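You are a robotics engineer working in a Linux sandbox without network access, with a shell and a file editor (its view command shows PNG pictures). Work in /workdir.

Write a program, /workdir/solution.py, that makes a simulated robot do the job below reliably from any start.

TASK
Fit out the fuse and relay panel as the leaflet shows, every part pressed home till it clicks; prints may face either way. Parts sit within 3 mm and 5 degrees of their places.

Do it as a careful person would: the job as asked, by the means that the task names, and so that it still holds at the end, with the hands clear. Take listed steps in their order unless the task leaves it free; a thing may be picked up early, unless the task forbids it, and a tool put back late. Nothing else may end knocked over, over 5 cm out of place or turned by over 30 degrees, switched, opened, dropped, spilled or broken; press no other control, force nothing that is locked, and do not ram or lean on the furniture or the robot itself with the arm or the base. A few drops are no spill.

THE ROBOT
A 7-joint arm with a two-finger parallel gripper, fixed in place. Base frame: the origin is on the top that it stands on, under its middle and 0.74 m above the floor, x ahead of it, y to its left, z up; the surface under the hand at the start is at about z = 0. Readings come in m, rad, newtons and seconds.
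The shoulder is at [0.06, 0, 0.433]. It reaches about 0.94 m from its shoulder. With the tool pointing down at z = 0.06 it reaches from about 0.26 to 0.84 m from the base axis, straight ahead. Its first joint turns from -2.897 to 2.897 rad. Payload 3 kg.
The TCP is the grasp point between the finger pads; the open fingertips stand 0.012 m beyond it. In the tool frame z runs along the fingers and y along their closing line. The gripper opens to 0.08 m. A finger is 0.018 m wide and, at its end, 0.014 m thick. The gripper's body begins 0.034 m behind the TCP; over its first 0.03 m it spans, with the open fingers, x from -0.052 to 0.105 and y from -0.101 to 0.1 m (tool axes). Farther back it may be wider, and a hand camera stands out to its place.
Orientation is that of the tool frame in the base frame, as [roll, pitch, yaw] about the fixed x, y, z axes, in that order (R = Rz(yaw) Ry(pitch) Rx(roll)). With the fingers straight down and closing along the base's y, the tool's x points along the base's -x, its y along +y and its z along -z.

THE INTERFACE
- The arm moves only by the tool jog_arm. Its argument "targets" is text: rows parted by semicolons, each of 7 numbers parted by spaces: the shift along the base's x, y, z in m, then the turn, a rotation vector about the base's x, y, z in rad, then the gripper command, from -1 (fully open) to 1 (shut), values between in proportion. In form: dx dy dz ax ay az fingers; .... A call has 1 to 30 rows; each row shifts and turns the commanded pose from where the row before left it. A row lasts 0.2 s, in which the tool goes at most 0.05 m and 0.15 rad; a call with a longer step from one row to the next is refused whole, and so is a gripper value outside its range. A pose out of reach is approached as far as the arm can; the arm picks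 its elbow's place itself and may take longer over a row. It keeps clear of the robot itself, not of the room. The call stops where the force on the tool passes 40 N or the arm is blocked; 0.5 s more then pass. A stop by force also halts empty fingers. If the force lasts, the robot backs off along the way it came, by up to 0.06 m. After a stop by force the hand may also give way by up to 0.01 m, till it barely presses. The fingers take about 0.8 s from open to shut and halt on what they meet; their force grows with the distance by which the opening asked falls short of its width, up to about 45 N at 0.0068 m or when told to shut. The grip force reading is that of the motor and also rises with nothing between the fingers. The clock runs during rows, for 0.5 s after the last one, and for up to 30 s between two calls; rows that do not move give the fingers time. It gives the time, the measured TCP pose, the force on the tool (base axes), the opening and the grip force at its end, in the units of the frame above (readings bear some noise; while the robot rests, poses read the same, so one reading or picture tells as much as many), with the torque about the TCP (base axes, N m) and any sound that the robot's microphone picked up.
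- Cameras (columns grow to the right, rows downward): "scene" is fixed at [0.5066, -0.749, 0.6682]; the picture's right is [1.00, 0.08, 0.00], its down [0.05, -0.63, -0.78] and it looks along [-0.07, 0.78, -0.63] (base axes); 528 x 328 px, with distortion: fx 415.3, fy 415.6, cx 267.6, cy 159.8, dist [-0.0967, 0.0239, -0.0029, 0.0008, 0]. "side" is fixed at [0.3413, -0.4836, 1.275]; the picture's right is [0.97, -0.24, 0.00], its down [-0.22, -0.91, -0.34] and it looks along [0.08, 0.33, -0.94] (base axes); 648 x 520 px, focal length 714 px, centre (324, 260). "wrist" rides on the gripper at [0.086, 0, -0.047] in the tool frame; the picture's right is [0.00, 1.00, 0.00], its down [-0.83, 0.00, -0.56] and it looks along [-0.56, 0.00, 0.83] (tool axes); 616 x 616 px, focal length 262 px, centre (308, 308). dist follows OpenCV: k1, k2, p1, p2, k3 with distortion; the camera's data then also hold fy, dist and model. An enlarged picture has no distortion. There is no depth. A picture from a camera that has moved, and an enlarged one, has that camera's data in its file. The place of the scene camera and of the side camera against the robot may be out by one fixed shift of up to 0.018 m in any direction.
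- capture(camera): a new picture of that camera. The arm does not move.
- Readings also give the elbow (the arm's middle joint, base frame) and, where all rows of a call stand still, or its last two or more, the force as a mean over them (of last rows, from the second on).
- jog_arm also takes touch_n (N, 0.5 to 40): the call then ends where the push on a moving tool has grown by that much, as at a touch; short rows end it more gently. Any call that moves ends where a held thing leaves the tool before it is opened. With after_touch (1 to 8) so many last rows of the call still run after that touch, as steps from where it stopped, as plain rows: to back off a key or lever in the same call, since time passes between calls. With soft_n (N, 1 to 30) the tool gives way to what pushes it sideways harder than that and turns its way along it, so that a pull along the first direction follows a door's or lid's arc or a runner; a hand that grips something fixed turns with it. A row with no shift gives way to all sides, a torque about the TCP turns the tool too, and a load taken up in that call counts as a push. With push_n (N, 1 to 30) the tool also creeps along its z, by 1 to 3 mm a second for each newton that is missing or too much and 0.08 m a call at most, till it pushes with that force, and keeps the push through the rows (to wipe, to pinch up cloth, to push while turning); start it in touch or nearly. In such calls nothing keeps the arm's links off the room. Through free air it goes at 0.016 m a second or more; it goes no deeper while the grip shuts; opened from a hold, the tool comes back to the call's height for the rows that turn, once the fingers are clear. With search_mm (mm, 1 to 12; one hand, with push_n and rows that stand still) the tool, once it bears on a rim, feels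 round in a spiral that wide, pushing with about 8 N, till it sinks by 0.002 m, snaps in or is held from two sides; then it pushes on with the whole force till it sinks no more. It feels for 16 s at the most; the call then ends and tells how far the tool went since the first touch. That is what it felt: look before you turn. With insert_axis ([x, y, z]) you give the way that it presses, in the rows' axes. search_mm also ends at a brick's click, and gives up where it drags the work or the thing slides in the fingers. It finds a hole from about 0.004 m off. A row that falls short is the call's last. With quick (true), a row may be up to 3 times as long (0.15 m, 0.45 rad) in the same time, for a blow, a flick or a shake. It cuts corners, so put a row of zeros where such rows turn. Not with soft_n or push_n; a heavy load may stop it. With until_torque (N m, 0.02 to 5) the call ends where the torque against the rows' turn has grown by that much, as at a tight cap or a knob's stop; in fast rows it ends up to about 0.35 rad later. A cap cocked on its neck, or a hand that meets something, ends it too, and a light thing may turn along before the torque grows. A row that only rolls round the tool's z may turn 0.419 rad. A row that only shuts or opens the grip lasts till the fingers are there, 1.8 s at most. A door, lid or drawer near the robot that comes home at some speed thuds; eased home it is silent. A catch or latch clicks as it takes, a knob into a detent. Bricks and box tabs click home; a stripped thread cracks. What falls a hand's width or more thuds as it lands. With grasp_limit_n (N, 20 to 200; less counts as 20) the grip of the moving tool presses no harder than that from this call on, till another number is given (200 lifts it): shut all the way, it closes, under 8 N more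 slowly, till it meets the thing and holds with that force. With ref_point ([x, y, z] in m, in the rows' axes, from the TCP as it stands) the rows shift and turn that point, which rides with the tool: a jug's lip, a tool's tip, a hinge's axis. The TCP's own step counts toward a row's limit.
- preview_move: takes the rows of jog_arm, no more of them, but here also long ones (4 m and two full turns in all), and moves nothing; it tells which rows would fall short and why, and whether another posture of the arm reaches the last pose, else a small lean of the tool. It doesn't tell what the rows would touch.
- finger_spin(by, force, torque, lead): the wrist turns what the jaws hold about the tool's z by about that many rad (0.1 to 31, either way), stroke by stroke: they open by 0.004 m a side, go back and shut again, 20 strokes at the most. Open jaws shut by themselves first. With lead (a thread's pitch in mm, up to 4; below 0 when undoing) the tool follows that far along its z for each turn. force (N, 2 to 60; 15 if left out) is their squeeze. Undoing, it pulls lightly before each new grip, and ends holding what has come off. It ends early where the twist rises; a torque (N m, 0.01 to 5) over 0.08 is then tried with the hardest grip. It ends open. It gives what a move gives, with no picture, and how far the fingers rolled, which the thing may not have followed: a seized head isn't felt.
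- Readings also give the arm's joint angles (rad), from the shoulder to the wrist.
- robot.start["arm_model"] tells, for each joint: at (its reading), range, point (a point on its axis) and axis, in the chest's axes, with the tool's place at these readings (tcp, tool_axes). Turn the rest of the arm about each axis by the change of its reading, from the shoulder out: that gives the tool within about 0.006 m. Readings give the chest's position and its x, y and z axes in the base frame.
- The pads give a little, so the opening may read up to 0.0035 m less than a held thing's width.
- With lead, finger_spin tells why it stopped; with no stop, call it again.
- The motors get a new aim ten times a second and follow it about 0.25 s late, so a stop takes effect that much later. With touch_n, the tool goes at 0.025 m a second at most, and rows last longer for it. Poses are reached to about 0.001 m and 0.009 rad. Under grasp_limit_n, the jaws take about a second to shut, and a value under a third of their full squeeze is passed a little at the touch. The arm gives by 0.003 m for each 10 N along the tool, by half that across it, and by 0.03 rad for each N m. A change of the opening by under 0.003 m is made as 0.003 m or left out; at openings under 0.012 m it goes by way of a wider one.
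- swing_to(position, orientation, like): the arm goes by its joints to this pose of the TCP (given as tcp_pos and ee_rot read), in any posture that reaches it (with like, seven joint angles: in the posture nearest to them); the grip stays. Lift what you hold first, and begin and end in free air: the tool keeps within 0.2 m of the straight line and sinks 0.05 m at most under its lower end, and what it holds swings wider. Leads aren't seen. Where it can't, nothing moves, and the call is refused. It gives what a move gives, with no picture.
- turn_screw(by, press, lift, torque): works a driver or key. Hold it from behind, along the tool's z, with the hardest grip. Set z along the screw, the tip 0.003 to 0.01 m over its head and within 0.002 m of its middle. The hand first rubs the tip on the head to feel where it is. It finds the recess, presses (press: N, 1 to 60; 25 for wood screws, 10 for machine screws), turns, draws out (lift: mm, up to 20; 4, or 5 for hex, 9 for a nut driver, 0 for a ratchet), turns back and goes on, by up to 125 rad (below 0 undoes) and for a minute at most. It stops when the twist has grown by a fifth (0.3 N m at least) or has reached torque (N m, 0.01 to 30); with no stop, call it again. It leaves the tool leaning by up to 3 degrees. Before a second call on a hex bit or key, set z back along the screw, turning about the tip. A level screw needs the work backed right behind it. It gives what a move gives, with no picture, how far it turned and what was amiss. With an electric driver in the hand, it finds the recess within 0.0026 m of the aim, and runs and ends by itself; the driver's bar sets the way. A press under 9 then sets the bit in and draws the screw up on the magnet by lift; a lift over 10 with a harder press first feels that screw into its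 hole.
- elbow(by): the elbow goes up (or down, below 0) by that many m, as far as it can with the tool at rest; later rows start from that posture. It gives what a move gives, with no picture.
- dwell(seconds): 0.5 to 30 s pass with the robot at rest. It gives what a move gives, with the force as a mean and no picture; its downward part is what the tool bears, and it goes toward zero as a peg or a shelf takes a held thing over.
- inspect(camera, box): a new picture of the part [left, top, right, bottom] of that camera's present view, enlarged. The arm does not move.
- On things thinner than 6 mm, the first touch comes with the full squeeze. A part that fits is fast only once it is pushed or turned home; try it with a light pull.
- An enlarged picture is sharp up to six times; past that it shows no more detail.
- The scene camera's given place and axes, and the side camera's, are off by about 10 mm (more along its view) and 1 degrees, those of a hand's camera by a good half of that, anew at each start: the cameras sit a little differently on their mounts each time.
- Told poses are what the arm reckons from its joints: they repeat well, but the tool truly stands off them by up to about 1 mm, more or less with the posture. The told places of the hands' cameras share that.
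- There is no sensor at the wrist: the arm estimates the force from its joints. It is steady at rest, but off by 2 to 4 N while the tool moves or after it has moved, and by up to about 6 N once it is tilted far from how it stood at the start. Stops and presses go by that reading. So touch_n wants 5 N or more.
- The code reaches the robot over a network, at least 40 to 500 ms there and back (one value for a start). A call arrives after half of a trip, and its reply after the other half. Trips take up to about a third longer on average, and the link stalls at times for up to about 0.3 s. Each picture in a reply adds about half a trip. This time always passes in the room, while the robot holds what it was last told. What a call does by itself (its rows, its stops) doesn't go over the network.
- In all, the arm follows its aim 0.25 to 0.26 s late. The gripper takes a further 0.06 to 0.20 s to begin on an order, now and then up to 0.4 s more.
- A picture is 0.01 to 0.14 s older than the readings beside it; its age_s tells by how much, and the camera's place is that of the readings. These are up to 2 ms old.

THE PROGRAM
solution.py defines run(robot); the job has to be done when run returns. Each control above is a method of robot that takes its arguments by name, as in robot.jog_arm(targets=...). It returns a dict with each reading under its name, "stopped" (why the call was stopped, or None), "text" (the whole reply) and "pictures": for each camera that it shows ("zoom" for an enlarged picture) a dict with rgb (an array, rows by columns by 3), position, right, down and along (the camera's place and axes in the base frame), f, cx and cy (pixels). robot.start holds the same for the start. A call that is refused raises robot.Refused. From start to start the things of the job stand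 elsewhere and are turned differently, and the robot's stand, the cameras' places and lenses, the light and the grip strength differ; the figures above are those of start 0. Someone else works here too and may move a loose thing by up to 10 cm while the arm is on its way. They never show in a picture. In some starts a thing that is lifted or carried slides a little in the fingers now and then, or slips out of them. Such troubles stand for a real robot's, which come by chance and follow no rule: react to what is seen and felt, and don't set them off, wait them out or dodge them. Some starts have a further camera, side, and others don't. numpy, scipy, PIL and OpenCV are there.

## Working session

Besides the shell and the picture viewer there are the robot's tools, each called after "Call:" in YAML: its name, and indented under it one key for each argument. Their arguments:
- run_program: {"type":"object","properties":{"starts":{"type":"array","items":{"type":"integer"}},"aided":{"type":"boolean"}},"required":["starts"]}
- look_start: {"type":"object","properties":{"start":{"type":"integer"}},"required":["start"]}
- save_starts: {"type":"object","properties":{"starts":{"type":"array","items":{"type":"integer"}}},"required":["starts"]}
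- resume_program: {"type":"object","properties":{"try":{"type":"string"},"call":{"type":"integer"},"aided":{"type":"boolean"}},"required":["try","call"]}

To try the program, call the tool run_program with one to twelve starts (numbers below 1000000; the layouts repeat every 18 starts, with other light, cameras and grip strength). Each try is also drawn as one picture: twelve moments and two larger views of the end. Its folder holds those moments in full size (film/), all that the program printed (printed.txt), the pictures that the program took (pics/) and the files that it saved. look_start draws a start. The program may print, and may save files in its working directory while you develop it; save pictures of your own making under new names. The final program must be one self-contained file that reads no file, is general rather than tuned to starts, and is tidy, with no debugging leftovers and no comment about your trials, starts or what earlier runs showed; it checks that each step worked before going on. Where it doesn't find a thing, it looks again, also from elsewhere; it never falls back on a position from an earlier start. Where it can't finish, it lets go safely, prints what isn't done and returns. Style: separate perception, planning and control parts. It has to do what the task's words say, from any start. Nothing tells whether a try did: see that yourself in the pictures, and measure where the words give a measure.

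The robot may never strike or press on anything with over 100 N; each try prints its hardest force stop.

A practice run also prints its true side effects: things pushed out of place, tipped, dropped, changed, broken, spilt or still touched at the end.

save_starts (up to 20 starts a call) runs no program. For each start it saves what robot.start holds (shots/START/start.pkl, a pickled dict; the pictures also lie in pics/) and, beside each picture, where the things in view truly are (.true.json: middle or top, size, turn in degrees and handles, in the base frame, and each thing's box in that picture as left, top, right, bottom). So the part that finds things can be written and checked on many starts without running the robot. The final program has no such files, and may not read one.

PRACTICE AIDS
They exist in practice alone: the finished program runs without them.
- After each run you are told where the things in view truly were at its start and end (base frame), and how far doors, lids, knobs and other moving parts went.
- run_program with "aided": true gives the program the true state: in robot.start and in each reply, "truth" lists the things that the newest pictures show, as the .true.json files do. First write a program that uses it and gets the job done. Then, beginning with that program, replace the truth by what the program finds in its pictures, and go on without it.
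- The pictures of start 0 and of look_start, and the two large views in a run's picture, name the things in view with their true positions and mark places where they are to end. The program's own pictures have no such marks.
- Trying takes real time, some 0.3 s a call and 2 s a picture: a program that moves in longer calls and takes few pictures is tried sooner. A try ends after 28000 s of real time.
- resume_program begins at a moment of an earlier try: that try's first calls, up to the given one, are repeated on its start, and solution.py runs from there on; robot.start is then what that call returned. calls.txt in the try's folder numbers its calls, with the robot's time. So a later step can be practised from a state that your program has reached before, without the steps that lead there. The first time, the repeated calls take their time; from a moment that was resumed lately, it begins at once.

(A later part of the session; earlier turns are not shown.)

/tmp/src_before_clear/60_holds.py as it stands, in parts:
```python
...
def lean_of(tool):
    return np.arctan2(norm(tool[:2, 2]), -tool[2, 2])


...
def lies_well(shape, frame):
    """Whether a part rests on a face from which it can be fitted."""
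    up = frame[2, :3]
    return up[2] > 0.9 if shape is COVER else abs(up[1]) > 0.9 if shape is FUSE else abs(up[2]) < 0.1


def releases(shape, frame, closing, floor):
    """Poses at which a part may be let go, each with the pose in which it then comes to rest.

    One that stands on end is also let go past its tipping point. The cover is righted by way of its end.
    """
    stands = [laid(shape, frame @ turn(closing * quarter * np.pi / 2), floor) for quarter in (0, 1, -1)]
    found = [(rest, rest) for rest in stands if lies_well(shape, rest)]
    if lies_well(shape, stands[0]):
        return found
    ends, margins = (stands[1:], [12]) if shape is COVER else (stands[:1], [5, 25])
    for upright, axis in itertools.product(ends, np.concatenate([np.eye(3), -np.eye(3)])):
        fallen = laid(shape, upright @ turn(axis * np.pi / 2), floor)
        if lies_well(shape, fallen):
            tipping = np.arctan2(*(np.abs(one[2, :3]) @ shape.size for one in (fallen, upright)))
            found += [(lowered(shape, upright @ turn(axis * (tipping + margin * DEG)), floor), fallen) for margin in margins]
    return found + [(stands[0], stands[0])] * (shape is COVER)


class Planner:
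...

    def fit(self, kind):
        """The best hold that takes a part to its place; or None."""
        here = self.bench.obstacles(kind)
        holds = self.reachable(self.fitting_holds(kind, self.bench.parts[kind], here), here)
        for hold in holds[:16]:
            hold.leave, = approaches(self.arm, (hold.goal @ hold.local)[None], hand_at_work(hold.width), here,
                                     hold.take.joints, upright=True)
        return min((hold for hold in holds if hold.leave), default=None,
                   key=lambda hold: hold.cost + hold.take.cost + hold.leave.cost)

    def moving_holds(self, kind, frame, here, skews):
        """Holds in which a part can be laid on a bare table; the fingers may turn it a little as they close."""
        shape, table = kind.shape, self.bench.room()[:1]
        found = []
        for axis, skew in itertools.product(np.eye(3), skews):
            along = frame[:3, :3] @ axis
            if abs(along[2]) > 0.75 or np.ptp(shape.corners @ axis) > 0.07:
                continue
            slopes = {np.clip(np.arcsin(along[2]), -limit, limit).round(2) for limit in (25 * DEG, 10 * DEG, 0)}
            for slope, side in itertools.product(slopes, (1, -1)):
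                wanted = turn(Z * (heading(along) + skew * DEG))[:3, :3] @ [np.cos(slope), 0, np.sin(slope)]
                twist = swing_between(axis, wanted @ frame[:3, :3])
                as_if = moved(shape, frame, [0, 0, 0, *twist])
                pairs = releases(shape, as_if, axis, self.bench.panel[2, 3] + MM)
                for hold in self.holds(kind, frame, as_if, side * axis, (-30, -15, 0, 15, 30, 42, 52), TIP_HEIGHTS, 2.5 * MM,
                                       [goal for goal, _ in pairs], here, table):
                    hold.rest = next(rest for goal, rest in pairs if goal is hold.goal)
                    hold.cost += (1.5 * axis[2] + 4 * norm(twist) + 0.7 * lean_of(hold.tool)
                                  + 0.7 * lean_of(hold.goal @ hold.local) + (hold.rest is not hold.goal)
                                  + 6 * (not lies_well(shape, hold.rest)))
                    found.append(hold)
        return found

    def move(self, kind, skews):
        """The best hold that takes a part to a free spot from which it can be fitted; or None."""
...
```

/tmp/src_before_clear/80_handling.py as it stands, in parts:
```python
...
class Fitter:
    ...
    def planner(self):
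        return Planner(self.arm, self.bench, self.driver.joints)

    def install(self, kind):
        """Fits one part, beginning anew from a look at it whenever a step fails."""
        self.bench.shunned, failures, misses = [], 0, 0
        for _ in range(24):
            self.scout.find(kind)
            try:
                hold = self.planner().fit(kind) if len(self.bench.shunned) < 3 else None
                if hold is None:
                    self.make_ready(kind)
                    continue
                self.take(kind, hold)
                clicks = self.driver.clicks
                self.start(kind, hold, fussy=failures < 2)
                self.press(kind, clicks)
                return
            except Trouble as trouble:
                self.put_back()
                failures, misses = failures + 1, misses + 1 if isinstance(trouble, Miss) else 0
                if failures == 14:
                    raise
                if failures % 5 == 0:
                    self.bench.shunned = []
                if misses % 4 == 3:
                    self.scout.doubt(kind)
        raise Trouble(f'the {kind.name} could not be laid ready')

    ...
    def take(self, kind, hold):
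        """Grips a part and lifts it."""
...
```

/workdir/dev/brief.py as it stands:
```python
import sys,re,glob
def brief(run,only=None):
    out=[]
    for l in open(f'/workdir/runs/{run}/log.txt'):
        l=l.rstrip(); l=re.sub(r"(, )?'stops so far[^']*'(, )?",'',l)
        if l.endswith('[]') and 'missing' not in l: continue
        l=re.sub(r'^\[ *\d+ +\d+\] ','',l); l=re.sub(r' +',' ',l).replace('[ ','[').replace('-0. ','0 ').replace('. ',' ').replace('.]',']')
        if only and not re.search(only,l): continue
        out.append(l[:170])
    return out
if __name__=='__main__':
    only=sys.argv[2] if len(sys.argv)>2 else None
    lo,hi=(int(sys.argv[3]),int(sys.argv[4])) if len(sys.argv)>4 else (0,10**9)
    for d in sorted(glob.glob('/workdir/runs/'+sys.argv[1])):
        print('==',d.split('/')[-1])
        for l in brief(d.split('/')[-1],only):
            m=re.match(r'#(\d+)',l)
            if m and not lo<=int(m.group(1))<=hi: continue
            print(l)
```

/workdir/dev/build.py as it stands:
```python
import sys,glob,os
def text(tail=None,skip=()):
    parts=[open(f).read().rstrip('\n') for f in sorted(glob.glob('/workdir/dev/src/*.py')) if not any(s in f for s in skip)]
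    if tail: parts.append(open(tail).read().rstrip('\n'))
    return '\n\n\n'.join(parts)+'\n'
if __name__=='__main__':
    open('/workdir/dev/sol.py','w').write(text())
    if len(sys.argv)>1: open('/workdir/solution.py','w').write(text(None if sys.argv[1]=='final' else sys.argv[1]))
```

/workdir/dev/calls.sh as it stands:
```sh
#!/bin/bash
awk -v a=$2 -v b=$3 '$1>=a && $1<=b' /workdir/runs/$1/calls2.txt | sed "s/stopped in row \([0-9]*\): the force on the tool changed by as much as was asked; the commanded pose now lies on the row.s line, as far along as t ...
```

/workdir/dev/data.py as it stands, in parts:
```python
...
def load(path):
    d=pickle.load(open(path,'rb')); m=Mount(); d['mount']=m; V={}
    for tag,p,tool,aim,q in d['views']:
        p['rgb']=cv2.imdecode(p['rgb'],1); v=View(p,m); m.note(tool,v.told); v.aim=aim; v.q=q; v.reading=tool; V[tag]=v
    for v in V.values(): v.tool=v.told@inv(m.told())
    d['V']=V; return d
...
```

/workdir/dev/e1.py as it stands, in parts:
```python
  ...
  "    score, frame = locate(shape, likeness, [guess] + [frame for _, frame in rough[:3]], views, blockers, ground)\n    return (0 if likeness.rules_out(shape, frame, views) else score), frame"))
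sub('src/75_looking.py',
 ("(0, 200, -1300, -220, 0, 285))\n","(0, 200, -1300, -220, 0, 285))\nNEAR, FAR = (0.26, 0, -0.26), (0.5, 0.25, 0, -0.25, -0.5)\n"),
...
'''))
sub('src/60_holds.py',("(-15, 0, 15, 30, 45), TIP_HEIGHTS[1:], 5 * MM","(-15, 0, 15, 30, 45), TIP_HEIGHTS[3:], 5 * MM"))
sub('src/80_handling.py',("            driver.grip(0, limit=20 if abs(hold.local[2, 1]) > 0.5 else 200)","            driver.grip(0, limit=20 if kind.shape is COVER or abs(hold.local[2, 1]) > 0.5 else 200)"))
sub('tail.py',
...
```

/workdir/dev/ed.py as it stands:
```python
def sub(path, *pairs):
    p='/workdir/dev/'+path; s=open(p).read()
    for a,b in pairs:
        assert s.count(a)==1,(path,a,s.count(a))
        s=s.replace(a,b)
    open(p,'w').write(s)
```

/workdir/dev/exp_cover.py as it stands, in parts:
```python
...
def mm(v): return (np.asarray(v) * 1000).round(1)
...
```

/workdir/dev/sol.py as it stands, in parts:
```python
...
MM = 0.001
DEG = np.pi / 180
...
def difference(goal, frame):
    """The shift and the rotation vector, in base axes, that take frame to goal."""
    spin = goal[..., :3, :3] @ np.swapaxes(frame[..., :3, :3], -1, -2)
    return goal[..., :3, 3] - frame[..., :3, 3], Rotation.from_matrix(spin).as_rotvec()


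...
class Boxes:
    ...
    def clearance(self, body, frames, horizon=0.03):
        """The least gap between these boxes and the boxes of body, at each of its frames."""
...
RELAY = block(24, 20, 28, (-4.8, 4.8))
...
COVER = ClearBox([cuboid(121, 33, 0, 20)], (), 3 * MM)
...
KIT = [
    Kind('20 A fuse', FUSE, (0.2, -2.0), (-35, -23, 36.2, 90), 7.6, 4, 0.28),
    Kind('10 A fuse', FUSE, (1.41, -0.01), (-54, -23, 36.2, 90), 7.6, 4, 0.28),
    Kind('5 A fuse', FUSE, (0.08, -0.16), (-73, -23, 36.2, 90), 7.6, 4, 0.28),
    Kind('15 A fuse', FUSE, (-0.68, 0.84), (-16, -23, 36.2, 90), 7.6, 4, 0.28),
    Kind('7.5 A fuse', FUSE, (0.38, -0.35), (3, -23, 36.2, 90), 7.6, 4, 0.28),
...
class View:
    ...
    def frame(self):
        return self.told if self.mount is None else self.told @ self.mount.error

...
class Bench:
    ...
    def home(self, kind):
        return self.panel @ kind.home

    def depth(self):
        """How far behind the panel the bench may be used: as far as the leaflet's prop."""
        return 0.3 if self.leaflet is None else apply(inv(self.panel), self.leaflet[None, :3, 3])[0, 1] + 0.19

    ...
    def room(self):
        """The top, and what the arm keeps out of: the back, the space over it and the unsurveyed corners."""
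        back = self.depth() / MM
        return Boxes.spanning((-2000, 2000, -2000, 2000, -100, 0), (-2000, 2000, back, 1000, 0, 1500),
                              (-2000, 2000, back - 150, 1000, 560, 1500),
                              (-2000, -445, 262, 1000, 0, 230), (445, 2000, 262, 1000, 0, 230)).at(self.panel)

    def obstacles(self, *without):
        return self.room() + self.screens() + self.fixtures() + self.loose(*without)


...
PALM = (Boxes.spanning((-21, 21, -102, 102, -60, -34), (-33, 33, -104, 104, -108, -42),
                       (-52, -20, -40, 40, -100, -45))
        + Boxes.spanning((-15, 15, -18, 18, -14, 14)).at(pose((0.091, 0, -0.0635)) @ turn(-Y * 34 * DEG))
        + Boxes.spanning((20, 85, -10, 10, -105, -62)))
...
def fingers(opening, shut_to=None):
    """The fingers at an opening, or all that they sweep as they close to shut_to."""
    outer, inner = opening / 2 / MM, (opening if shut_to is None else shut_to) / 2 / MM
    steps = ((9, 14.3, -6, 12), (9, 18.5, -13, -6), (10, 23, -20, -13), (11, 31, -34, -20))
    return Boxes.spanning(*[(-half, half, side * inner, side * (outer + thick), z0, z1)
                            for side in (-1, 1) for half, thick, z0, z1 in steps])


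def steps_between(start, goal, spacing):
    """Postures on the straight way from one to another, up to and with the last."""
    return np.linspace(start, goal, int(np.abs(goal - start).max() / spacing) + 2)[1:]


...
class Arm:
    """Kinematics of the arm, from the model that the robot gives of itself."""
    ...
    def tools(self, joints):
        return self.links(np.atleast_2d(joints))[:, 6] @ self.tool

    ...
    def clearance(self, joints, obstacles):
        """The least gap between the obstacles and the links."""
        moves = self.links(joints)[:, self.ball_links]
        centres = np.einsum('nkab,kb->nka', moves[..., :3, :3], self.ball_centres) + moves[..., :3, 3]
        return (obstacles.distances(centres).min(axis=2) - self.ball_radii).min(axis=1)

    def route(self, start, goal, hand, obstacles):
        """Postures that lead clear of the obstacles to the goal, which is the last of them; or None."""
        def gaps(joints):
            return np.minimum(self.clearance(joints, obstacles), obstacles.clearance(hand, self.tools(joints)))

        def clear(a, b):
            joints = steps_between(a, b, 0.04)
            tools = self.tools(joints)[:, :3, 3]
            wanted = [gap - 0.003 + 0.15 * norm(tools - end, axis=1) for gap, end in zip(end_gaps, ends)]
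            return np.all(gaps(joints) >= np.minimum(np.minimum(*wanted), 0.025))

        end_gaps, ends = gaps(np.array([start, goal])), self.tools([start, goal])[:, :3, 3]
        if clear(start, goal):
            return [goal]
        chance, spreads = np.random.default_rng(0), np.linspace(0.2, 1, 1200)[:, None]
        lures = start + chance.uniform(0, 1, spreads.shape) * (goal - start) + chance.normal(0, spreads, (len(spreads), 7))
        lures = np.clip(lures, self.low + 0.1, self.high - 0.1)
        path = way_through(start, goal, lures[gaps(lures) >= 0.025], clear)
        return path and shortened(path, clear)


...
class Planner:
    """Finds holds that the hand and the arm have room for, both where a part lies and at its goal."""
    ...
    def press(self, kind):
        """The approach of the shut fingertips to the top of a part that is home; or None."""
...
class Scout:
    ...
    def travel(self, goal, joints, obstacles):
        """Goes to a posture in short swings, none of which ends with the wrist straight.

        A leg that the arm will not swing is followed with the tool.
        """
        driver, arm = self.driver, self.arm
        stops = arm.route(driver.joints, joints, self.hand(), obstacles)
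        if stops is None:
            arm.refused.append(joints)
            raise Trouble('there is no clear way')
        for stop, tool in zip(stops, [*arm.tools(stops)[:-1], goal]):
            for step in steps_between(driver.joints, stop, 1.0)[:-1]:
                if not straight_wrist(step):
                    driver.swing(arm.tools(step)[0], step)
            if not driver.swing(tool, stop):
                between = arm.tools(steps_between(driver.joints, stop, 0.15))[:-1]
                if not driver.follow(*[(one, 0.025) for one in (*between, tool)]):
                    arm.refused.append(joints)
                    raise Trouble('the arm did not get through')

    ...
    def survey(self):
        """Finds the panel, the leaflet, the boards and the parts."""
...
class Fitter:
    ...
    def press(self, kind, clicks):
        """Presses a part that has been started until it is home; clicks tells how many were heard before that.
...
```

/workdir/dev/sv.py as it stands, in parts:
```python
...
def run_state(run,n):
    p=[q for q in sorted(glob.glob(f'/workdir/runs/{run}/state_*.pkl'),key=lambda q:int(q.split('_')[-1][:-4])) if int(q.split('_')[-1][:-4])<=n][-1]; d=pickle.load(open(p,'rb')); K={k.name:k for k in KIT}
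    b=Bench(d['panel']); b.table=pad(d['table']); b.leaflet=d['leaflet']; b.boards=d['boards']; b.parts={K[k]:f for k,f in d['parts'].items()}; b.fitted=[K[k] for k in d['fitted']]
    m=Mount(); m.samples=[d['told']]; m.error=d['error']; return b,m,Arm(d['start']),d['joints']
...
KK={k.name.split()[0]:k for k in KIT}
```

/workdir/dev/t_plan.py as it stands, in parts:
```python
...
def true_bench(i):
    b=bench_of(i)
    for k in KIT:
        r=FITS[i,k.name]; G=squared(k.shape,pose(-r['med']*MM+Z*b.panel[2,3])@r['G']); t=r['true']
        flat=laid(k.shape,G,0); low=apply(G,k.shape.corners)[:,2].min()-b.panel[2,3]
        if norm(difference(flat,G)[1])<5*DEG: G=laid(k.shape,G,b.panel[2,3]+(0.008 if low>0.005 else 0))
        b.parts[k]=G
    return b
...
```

```bash
cd /workdir/dev; cat t_plan.py; cat > r_tmp.py <<'E'
from sv import *
import sol
b,m,arm,q=run_state('032_start70',108)
print(q)
k=KK['20']; P=Planner(arm,b,q); w=P.press(k); print(w.joints)
hand=PALM+fingers(0.0); ob=b.obstacles()
def gaps(J): return np.minimum(arm.clearance(J, ob), ob.clearance(hand, arm.tools(J)))
J=np.array([q,w.joints]); print(arm.clearance(J,ob), ob.clearance(hand,arm.tools(J)))
S=steps_between(q,w.joints,0.2); print(np.c_[arm.clearance(S,ob), ob.clearance(hand,arm.tools(S)), arm.tools(S)[:,:3,3]].round(3))
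t=time.time(); R=arm.route(q,w.joints,hand,ob); print(time.time()-t,R)
print(b.panel, b.depth())
E
OMP_NUM_THREADS=1 python3 r_tmp.py; bash calls.sh 032_start70 105 118 260
```

```text
from sv import *
import multiprocessing as mp
cv2.setNumThreads(1)
def true_bench(i):
    b=bench_of(i)
    for k in KIT:
        r=FITS[i,k.name]; G=squared(k.shape,pose(-r['med']*MM+Z*b.panel[2,3])@r['G']); t=r['true']
        flat=laid(k.shape,G,0); low=apply(G,k.shape.corners)[:,2].min()-b.panel[2,3]
        if norm(difference(flat,G)[1])<5*DEG: G=laid(k.shape,G,b.panel[2,3]+(0.008 if low>0.005 else 0))
        b.parts[k]=G
    return b
def one(i):
    start=pickle.load(open(glob.glob(f'/workdir/runs/01[56]_start{i}/survey.pkl')[0],'rb'))['start']; arm=Arm(start); q=np.array(start['joint angles'])
    b=true_bench(i); P=Planner(arm,b,q); s='%2d'%i; t0=time.time(); notes=[]
    for k in KIT:
        h=P.fit(k)
        if h: s+=' F%3.1f/%2.0f'%(h.cost+h.take.cost+h.leave.cost,lean_of(h.tool)/DEG)
        else:
            h=P.move(k,(0,15))
            if h:
                b.parts[k]=h.rest; h2=P.fit(k); s+=' M%3.1f%s'%(h.cost,'   ' if h2 else '!!!')
                if h.cost>4.5: notes.append((k.name,'closing',h.local[:3,1].round(),'lean %.0f'%(lean_of(h.tool)/DEG),round(h.cost,1)))
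            else: s+=' -------'; notes.append((k.name,'NONE',(middle(k.shape,b.parts[k])*1000).round(),b.parts[k][2,:3].round(2)))
        b.parts[k]=b.home(k); b.fitted.append(k)
    return s+' %.0fs'%(time.time()-t0)+''.join('\n      '+' '.join(map(str,n)) for n in notes[:3])
if __name__=='__main__':
    with mp.Pool(2) as p:
        for r in p.imap(one,list(map(int,sys.argv[1:])) or range(18)): print(r,flush=True)
[ 2.066  1.127 -1.107  2.608  2.365  0.482 -0.984]
[ 0.371  0.232  0.     2.609 -0.     0.301 -1.2  ]
[0.026 0.173] [0.03 0.03]
[[0.023 0.03  0.433 0.124 0.128]
 [0.014 0.03  0.412 0.103 0.101]
 [0.016 0.03  0.392 0.091 0.08 ]
 [0.028 0.03  0.375 0.089 0.066]
 [0.045 0.03  0.364 0.094 0.058]
 [0.066 0.03  0.36  0.104 0.057]
 [0.091 0.03  0.364 0.118 0.061]
 [0.1   0.022 0.374 0.132 0.072]
 [0.113 0.03  0.392 0.144 0.09 ]
 [0.133 0.03  0.414 0.153 0.112]
 [0.16  0.03  0.438 0.158 0.14 ]
 [0.173 0.03  0.464 0.157 0.172]]
0.40016865730285645 [array([ 1.581,  1.177, -1.298,  2.814,  2.125,  0.141, -0.999]), array([ 0.371,  0.232,  0.   ,  2.609, -0.   ,  0.301, -1.2  ])]
[[ 1.     0.     0.     0.499]
 [-0.     1.     0.     0.18 ]
 [ 0.     0.     1.     0.   ]
 [ 0.     0.     0.     1.   ]] 0.3587552863462676
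105 172.1 {'0 0 -0.004843 0 0 0 1.000000 x16', 'touch_n': 16} [0.4533, 0.1571, 0.0548] [3.141, 0.628, -3.14] F [-0.5, -1.7, 10.8] w 0.0182 37.1 q [1.965, 1.401, -0.873, 2.421, 2.656, 0.524, -1.012] 0 []
106 173.7 {'0 0 0 0 0 0 0.422500 x1', 'grasp_limit_n': 200} [0.4533, 0.1572, 0.055] [3.141, 0.628, -3.138] F [0.1, -2.3, 0.8] w 0.0231 0.0 q [1.967, 1.401, -0.874, 2.423, 2.656, 0.525, -1.012] 0 []
107 175.9 {'0 0 0.005000 0 0 0 0.422500 x7'} [0.4508, 0.1571, 0.163] [3.137, 0.618, 3.142] F [-0.3, -2.0, 0.0] w 0.0231 0.0 q [2.066, 1.127, -1.107, 2.608, 2.365, 0.482, -0.984] 0 []
108 177.3 {'0 0 0 0 0 0 1.000000 x1', 'grasp_limit_n': 200} [0.4511, 0.1571, 0.1632] [3.136, 0.619, 3.141] F [-0.2, -2.0, -0.1] w 0.0 28.3 q [2.066, 1.129, -1.107, 2.608, 2.365, 0.482, -0.984] 0 []
109 180.5 swing_to {} [0.4855, 0.0945, 0.1916] [-2.813, 0.534, -2.63] F [0.0, -1.3, 0.3] w 0.0 27.9 q [1.946, 1.145, -1.213, 2.634, 2.267, 0.569, -1.496] [1.95, 1.15, -1.21, 2.63, 2.27, 0.57, -1.5] []
110 182.1 swing_to {} [0.5048, 0.0283, 0.2198] [-2.604, 0.316, -2.215] F [0.6, -1.5, -0.1] w 0.0 28.1 q [1.829, 1.164, -1.316, 2.658, 2.175, 0.656, -2.009] [1.83, 1.16, -1.32, 2.66, 2.18, 0.66, -2.01] []
111 184.3 swing_to {} [0.549, -0.074, 0.1032] [-2.85, 0.185, -2.459] F [0.7, -1.6, 0.9] w 0.0 28.1 q [1.08, 1.04, -0.958, 2.316, 1.944, 0.559, -2.032] [1.1, 1.06, -0.98, 2.32, 1.95, 0.58, -2.02] []
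112 186.4 swing_to {} [0.6125, -0.1927, 0.0632] [-3.004, 0.305, -2.66] F [0.0, 0.9, 2.3] w 0.0 28.4 q [0.349, 0.949, -0.607, 1.977, 1.698, 0.485, -2.033] [0.38, 0.97, -0.64, 1.98, 1.72, 0.51, -2.03] []
113 188.1 swing_to {} [0.5807, -0.0018, 0.1407] [-3.054, 0.218, -1.628] F [0.6, -1.0, 0.6] w 0.0 27.9 q [0.648, 0.59, -0.616, 2.25, 1.168, 0.574, -2.431] [0.59, 0.57, -0.56, 2.25, 1.12, 0.55, -2.4] []
114 189.9 swing_to {} [0.469, 0.1434, 0.2049] [-3.068, 0.211, -0.508] F [0.5, -1.3, 0.6] w 0.0 28.2 q [0.789, 0.18, -0.468, 2.532, 0.522, 0.602, -2.758] [0.83, 0.19, -0.51, 2.53, 0.54, 0.61, -2.77] []
116 192.3 swing_to {} [0.4672, 0.1236, 0.1962] [3.049, 0.314, -1.564] F [0.2, -0.6, 2.1] w 0.0 28.0 q [0.749, 0.187, -0.482, 2.566, 0.826, 0.579, -2.056] [0.74, 0.18, -0.48, 2.57, 0.82, 0.58, -2.06] []
117 194.2 swing_to {} [0.466, 0.1007, 0.1888] [2.773, 0.225, -2.629] F [1.1, -1.2, 2.1] w 0.0 27.7 q [0.7, 0.194, -0.492, 2.597, 1.127, 0.567, -1.365] [0.7, 0.19, -0.49, 2.6, 1.12, 0.56, -1.36] []
118 196.1 swing_to {} [0.4628, 0.0746, 0.1815] [2.651, -0.1, 2.67] F [2.3, 0.6, 1.3] w 0.0 28.3 q [0.651, 0.195, -0.496, 2.632, 1.417, 0.543, -0.653] [0.65, 0.19, -0.5, 2.63, 1.42, 0.54, -0.66] []
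```

```bash
cd /workdir/dev; cat ed.py; python3 - <<'E'
from ed import sub
sub('src/50_arm.py',
('''    def route(self, start, goal, hand, obstacles):
''','''    def route(self, start, goal, hand, obstacles, margin):
'''),
('np.minimum(np.minimum(*wanted), 0.025))','np.minimum(np.minimum(*wanted), margin))'),
('lures[gaps(lures) >= 0.025]','lures[gaps(lures) >= margin]'))
sub('src/75_looking.py',
('''        stops = arm.route(driver.joints, joints, self.hand(), obstacles)
''','''        routes = (arm.route(driver.joints, joints, self.hand(), obstacles, margin) for margin in (0.025, 0.02, 0.015))
        stops = next(filter(None, routes), None)
'''))
E
python3 build.py; cat > r_tmp.py <<'E'
from sv import *
import sol
b,m,arm,q=run_state('032_start70',108)
k=KK['20']; P=Planner(arm,b,q); w=P.press(k)
hand=PALM+fingers(0.0); ob=b.obstacles()
rng=np.random.default_rng(1)
for n in range(10):
    q1=q+rng.normal(0,0.01,7); t=time.time()
    print([None if R is None else len(R) for R in (arm.route(q1,w.joints,hand,ob,mg) for mg in (0.025,0.02,0.015))],round(time.time()-t,1))
E
OMP_NUM_THREADS=1 python3 r_tmp.py
```

```text
def sub(path, *pairs):
    p='/workdir/dev/'+path; s=open(p).read()
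    for a,b in pairs:
        assert s.count(a)==1,(path,a,s.count(a))
        s=s.replace(a,b)
    open(p,'w').write(s)
[2, 3, 2] 0.3
[2, 2, 2] 0.2
[None, 2, 2] 0.7
[2, 2, 2] 0.2
[2, 2, 2] 0.2
[2, 2, 2] 0.2
[2, 2, 2] 0.2
[2, 2, 2] 0.5
[None, 2, 2] 0.8
[2, 2, 2] 0.4
```

```bash
cd /workdir/dev; python3 - <<'E'
from ed import sub
sub('src/60_holds.py',
('''    def fit(self, kind):
        """The best hold that takes a part to its place; or None."""
        here = self.bench.obstacles(kind)
''','''    def hemmed_in(self, kind, frame):
        """Whether a relay lies so that it would be held along the row, where its twin leaves room at a corner only."""
        return kind.shape is RELAY and abs(frame[2, 1]) > 0.9 and RELAY in [other.shape for other in self.bench.fitted]

    def fit(self, kind, fussy):
        """The best hold that takes a part to its place; or None. If fussy, it is not by a mere corner."""
        if fussy and self.hemmed_in(kind, self.bench.parts[kind]):
            return None
        here = self.bench.obstacles(kind)
'''),
('''+ 6 * (not lies_well(shape, hold.rest)))''','''+ 6 * (self.hemmed_in(kind, hold.rest) or not lies_well(shape, hold.rest)))'''))
sub('src/80_handling.py',
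('for _ in range(24):','for attempt in range(24):'),
('self.planner().fit(kind) if','self.planner().fit(kind, fussy=attempt < 5) if'))
E
python3 build.py; cat > t_lamp.py <<'E'
from t_plan import *
def one(i):
    start=pickle.load(open(glob.glob(f'/workdir/runs/01[56]_start{i}/survey.pkl')[0],'rb'))['start']; arm=Arm(start); q=np.array(start['joint angles'])
    b=true_bench(i); P=Planner(arm,b,q); s='%2d'%i; t0=time.time()
    for k in KIT[:8]: b.parts[k]=b.home(k); b.fitted.append(k)
    k=KK['lamp']; s+=' up %s'%b.parts[k][2,:3].round(1)
    for n in range(4):
        h=P.fit(k,True)
        if h: s+=' F %.1f+%.1f+%.1f lean %.0f->%.0f %s'%(h.cost,h.take.cost,h.leave.cost,lean_of(h.tool)/DEG,lean_of(h.leave.tool)/DEG,mm(h.local[:3,3])); break
        h=P.move(k,(0,15))
        if not h: s+=' NONE'; break
        b.parts[k]=h.rest; s+=' M %.1f+%.1f+%.1f ax%d %.0f->%.0f'%(h.cost,h.take.cost,h.leave.cost,np.abs(h.local[:3,1]).argmax(),lean_of(h.tool)/DEG,lean_of(h.leave.tool)/DEG)
    return s+' %.0fs'%(time.time()-t0)
if __name__=='__main__':
    with mp.Pool(2) as p:
        for r in p.imap(one,list(map(int,sys.argv[1:])) or range(18)): print(r,flush=True)
E
OMP_NUM_THREADS=1 python3 t_lamp.py
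```

```text
 0 up [0. 1. 0.] M 6.9+0.1+0.1 ax0 0->0 M 6.7+0.1+0.0 ax0 0->0 M 6.7+0.1+0.0 ax0 0->0 M 6.7+0.1+0.0 ax0 0->0 2s
 1 up [-0.  1. -0.] M 9.3+0.1+0.8 ax2 0->0 M 7.1+0.5+0.2 ax0 15->15 M 7.1+0.5+0.2 ax0 15->15 M 7.1+0.5+0.2 ax0 15->15 2s
 2 up [-0.  1. -0.] M 7.1+0.4+0.2 ax0 15->15 M 6.7+0.6+0.6 ax0 0->0 M 6.7+0.6+0.6 ax0 0->0 M 6.7+0.6+0.6 ax0 0->0 2s
 3 up [-0.  1.  0.] M 6.7+0.9+0.2 ax0 0->0 M 6.7+0.1+0.0 ax0 0->0 M 6.7+0.1+0.0 ax0 0->0 M 6.7+0.1+0.0 ax0 0->0 2s
 4 up [0. 1. 0.] M 7.2+0.1+0.1 ax0 0->0 M 6.7+0.1+0.0 ax0 0->0 M 6.7+0.1+0.0 ax0 0->0 M 6.7+0.1+0.0 ax0 0->0 2s
 5 up [0. 1. 0.] M 7.0+0.2+0.4 ax0 0->0 M 6.7+0.2+0.0 ax0 0->0 M 6.7+0.2+0.0 ax0 0->0 M 6.7+0.2+0.0 ax0 0->0 2s
 6 up [-0.2  1.   0.2] M 4.4+0.3+0.3 ax2 31->50 F 0.9+0.3+0.8 lean 44->46 [-3.7  0.  21. ] 1s
 7 up [0. 1. 0.] M 6.7+0.3+0.2 ax0 0->0 M 6.7+0.1+0.0 ax0 0->0 M 6.7+0.1+0.0 ax0 0->0 M 6.7+0.1+0.0 ax0 0->0 2s
 8 up [ 0.6  0.8 -0. ] M 4.0+0.1+0.2 ax2 0->55 F 0.9+0.2+0.6 lean 44->46 [ 3.7  0.  21. ] 1s
 9 up [ 0.  1. -0.] M 9.4+0.2+0.1 ax2 0->0 M 6.7+0.1+0.0 ax0 0->0 M 6.7+0.1+0.0 ax0 0->0 M 6.7+0.1+0.0 ax0 0->0 2s
10 up [ 0.  1. -0.] M 7.8+0.4+0.2 ax0 15->15 M 6.7+0.1+0.0 ax0 0->0 M 6.7+0.1+0.0 ax0 0->0 M 6.7+0.1+0.0 ax0 0->0 2s
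11 up [ 0.  1. -0.] M 6.7+0.1+0.0 ax0 0->0 M 6.7+0.1+0.0 ax0 0->0 M 6.7+0.1+0.0 ax0 0->0 M 6.7+0.1+0.0 ax0 0->0 2s
12 up [-0.  1.  0.] M 6.9+0.2+0.2 ax0 0->0 M 6.7+0.2+0.0 ax0 0->0 M 6.7+0.2+0.0 ax0 0->0 M 6.7+0.2+0.0 ax0 0->0 2s
13 up [-0.   1.  -0.1] M 6.8+0.2+0.1 ax0 0->5 M 6.7+0.2+0.0 ax0 0->0 M 6.7+0.2+0.0 ax0 0->0 M 6.7+0.2+0.0 ax0 0->0 2s
14 up [0.3 1.  0.1] M 7.2+0.5+0.3 ax0 21->7 M 6.7+0.1+0.0 ax0 0->0 M 6.7+0.1+0.0 ax0 0->0 M 6.7+0.1+0.0 ax0 0->0 3s
15 up [-0.  1. -0.] M 6.7+0.6+0.3 ax0 0->0 M 6.7+0.2+0.0 ax0 0->0 M 6.7+0.2+0.0 ax0 0->0 M 6.7+0.2+0.0 ax0 0->0 2s
16 up [0. 1. 0.] M 7.9+1.6+0.4 ax0 30->30 M 6.7+0.4+0.3 ax0 0->0 M 6.7+0.4+0.3 ax0 0->0 M 6.7+0.4+0.3 ax0 0->0 2s
17 up [-0.  1. -0.] M 6.7+0.2+0.3 ax0 0->0 M 6.7+0.3+0.2 ax0 0->0 M 6.7+0.3+0.2 ax0 0->0 M 6.7+0.3+0.2 ax0 0->0 2s
```

```bash
cd /workdir/dev; python3 - <<'E'
from ed import sub
sub('src/60_holds.py',
('''def releases(shape, frame, closing, floor):
    """Poses at which a part may be let go, each with the pose in which it then comes to rest.

    One that stands on end is also let go past its tipping point. The cover is righted by way of its end.
    """
''','''def releases(shape, frame, closing, floor, suits):
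    """Poses at which a part may be let go, each with the pose in which it then comes to rest.

    One whose pose does not suit is also let go past its tipping point. The cover is righted by way of its end.
    """
'''),
('''for rest in stands if lies_well(shape, rest)]
    if lies_well(shape, stands[0]):''','''for rest in stands if suits(rest)]
    if suits(stands[0]):'''),
('if lies_well(shape, fallen):','if suits(fallen):'),
('* (shape is COVER)\n','* int(shape is COVER or lies_well(shape, stands[0]))\n'),
('''        shape, table = kind.shape, self.bench.room()[:1]
        found = []
''','''        def suits(rest):
            return lies_well(shape, rest) and not self.hemmed_in(kind, rest)

        shape, table, found = kind.shape, self.bench.room()[:1], []
'''),
('self.bench.panel[2, 3] + MM)','self.bench.panel[2, 3] + MM, suits)'),
('''                    hold.cost += (1.5 * axis[2] + 4 * norm(twist) + 0.7 * lean_of(hold.tool)
                                  + 0.7 * lean_of(hold.goal @ hold.local) + (hold.rest is not hold.goal)
                                  + 6 * (self.hemmed_in(kind, hold.rest) or not lies_well(shape, hold.rest)))
''','''                    leans = lean_of(hold.tool) + lean_of(hold.goal @ hold.local)
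                    fall = norm(difference(hold.rest, hold.goal)[1])
                    hold.cost += 1.5 * axis[2] + 4 * norm(twist) + 0.7 * leans + 1.2 * fall + 6 * (not suits(hold.rest))
'''))
E
python3 build.py; OMP_NUM_THREADS=1 python3 t_lamp.py
```

```text
 0 up [0. 1. 0.] M 6.9+0.1+0.1 ax0 0->0 M 4.5+0.3+0.3 ax2 52->23 F 0.9+0.6+0.7 lean 44->46 [ 3.7  0.  21. ] 1s
 1 up [-0.  1. -0.] M 4.6+0.2+0.3 ax2 42->33 F 0.9+0.2+0.5 lean 50->40 [ 3.4  0.  21.5] 1s
 2 up [-0.  1. -0.] M 4.9+0.1+0.3 ax2 30->25 F 0.9+0.2+0.4 lean 52->38 [ 3.3  0.  21.5] 1s
 3 up [-0.  1.  0.] M 4.5+0.3+0.3 ax2 52->23 F 0.9+0.4+0.8 lean 47->43 [ 3.6  0.  21.5] 1s
 4 up [0. 1. 0.] M 4.6+0.2+0.2 ax2 0->55 F 0.9+0.4+0.4 lean 52->38 [ 3.3  0.  21.5] 1s
 5 up [0. 1. 0.] M 7.0+0.2+0.4 ax0 0->0 M 4.5+0.2+0.8 ax2 52->23 F 0.9+0.3+0.8 lean 47->43 [ 3.6  0.  21.5] 1s
 6 up [-0.2  1.   0.2] M 4.4+0.3+0.3 ax2 31->50 F 0.9+0.3+0.8 lean 44->46 [-3.7  0.  21. ] 1s
 7 up [0. 1. 0.] M 6.7+0.3+0.2 ax0 0->0 M 4.5+0.2+0.3 ax2 52->23 F 0.9+0.6+0.6 lean 52->38 [-3.3  0.  21.5] 1s
 8 up [ 0.6  0.8 -0. ] M 4.0+0.1+0.2 ax2 0->55 F 0.9+0.2+0.6 lean 44->46 [ 3.7  0.  21. ] 1s
 9 up [ 0.  1. -0.] M 4.5+0.4+0.3 ax2 30->45 F 0.9+0.6+0.7 lean 47->43 [ 3.6  0.  21.5] 1s
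10 up [ 0.  1. -0.] M 7.8+0.4+0.2 ax0 15->15 M 4.5+0.2+0.3 ax2 52->23 F 0.9+0.5+0.5 lean 52->38 [ 3.3  0.  21.5] 1s
11 up [ 0.  1. -0.] M 4.5+0.2+0.3 ax2 52->23 F 0.9+0.4+0.8 lean 44->46 [ 3.7  0.  21. ] 1s
12 up [-0.  1.  0.] M 4.6+0.3+0.4 ax2 42->33 F 0.9+0.5+1.0 lean 50->40 [-3.4  0.  21.5] 1s
13 up [-0.   1.  -0.1] M 4.6+0.3+0.3 ax2 30->45 F 0.9+0.2+0.4 lean 52->38 [ 3.3  0.  21.5] 1s
14 up [0.3 1.  0.1] M 4.9+0.6+0.3 ax2 17->55 F 0.9+0.1+0.7 lean 44->46 [ 3.7  0.  21. ] 1s
15 up [-0.  1. -0.] M 4.7+0.3+0.3 ax2 15->40 F 0.9+0.5+0.4 lean 44->46 [ 3.7  0.  21. ] 1s
16 up [0. 1. 0.] M 7.9+1.6+0.4 ax0 30->30 M 4.5+0.1+0.3 ax2 52->23 F 0.9+0.4+0.8 lean 52->38 [ 3.3  0.  21.5] 1s
17 up [-0.  1. -0.] M 4.6+0.1+0.1 ax2 0->55 F 0.9+0.4+1.1 lean 44->46 [-3.7  0.  21. ] 1s
```

```bash
cd /workdir/dev; sed -i 's/(stands\[:1\], \[5, 25\])/(stands[:1], [10, 25])/' src/60_holds.py; python3 build.py; OMP_NUM_THREADS=1 python3 t_lamp.py | cut -c1-100; python3 brief.py '032_start75' '.' 800 850;  python3 brief.py '031_start85' '.' 850 890
```

```text
 0 up [0. 1. 0.] M 6.9+0.1+0.1 ax0 0->0 M 4.5+0.3+0.3 ax2 52->23 F 0.9+0.6+0.7 lean 44->46 [ 3.7  0.
 1 up [-0.  1. -0.] M 4.6+0.2+0.3 ax2 42->33 F 0.9+0.2+0.5 lean 50->40 [ 3.4  0.  21.5] 1s
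 2 up [-0.  1. -0.] M 4.8+0.1+0.3 ax2 30->30 F 0.9+0.2+0.4 lean 52->38 [ 3.3  0.  21.5] 1s
 3 up [-0.  1.  0.] M 4.5+0.3+0.3 ax2 52->23 F 0.9+0.4+0.8 lean 47->43 [ 3.6  0.  21.5] 1s
 4 up [0. 1. 0.] M 4.6+0.2+0.2 ax2 15->45 F 0.9+0.2+0.4 lean 52->38 [-3.3  0.  21.5] 1s
 5 up [0. 1. 0.] M 7.0+0.2+0.4 ax0 0->0 M 4.5+0.2+0.8 ax2 52->23 F 0.9+0.3+0.8 lean 47->43 [ 3.6  0.
 6 up [-0.2  1.   0.2] M 4.4+0.3+0.3 ax2 31->50 F 0.9+0.3+0.8 lean 44->46 [-3.7  0.  21. ] 1s
 7 up [0. 1. 0.] M 6.7+0.3+0.2 ax0 0->0 M 4.5+0.2+0.3 ax2 52->23 F 0.9+0.6+0.6 lean 52->38 [-3.3  0.
 8 up [ 0.6  0.8 -0. ] M 4.0+0.1+0.2 ax2 0->55 F 0.9+0.2+0.6 lean 44->46 [ 3.7  0.  21. ] 1s
 9 up [ 0.  1. -0.] M 4.6+0.3+0.3 ax2 15->45 F 0.9+0.6+0.7 lean 47->43 [ 3.6  0.  21.5] 1s
10 up [ 0.  1. -0.] M 7.8+0.4+0.2 ax0 15->15 M 4.5+0.2+0.3 ax2 52->23 F 0.9+0.5+0.5 lean 52->38 [ 3.
11 up [ 0.  1. -0.] M 4.5+0.2+0.3 ax2 52->23 F 0.9+0.4+0.8 lean 44->46 [ 3.7  0.  21. ] 1s
12 up [-0.  1.  0.] M 4.6+0.3+0.4 ax2 42->33 F 0.9+0.5+1.0 lean 50->40 [-3.4  0.  21.5] 1s
13 up [-0.   1.  -0.1] M 4.6+0.3+0.3 ax2 30->45 F 0.9+0.2+0.4 lean 52->38 [ 3.3  0.  21.5] 1s
14 up [0.3 1.  0.1] M 5.0+0.7+0.3 ax2 17->60 F 0.9+0.3+0.8 lean 50->40 [-3.4  0.  21.5] 1s
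15 up [-0.  1. -0.] M 4.6+0.3+0.3 ax2 15->45 F 0.9+0.5+0.4 lean 44->46 [ 3.7  0.  21. ] 1s
16 up [0. 1. 0.] M 7.9+1.6+0.4 ax0 30->30 M 4.5+0.1+0.3 ax2 52->23 F 0.9+0.4+0.8 lean 52->38 [ 3.3  
17 up [-0.  1. -0.] M 4.6+0.1+0.2 ax2 15->45 F 0.9+0.4+1.1 lean 44->46 [-3.7  0.  21. ] 1s
== 032_start75
#802 examine test port bung True 0.52 [151.1 -158.8 8.5] [0 1 -0] err [0.2 0.6 0.2] tilt 90/90
#802 take test port bung FIT cost 2.1 lean 52->38 closing [1 0 0] [0 6.8 11.8]
#808 sight 0.57 [-0.5 0.1 0 ] -0.2
#809 down 0.6 [-1.1 0.1 0.4 0.1 0 -0.1]
#811 took 14.3 of 17.0
#815 panel [0.3 0 0.3 0 0.1 0 ]
#817 held False [0 -3.1 -1.2] [-0.8 0.1 0.1] err [0.3 0.4 1.3] tilt 0/0
#818 enter [0.1 0.4 0.3] F12
#825 press TROUBLE the test port bung did not go home
#825 press -5.0 F-2
#833 examine test port bung False 0.05 [79.3 -20 41.8] [0 0 1] err [-59.6 -1.7 30.5] tilt 0/180
end 927 475632
== 031_start85
#853 sight 0.59 [0.2 0.1 0 ] 0.3
#854 down 0.5 [-1.2 -0.5 0.3 -0.3 -0.2 0.1]
#856 took 14.5 of 17.0
#860 panel [0.1 -0.3 -0.1 0 0 0 ]
#862 held False [0.2 -3.3 -1.4] [-1.6 0.1 -0.1] err [0.3 -0.1 1.7] tilt 0/0
#863 enter [0 -0.9 0.9] F15
#874 press TROUBLE the test port bung did not go home
#874 press 2.1 F17 1.8 F19 1.2 F25 1.3 F25 1.3 F26
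#882 examine test port bung True 0.46 [77.1 -32 43.5] [0 1 -0] err [0 -0.7 1.4] tilt 90/90
#882 take test port bung FIT cost 3.5 lean 52->38 closing [1 0 -0] [0 6.8 17.8]
#887 sight 0.62 [0.1 -0.3 0 ] -0.0
#888 down -0.4 [-0.8 -0.1 0.9 0 0.1 -0.1]
#890 took 15.4 of 17.0
end 905 472208
```

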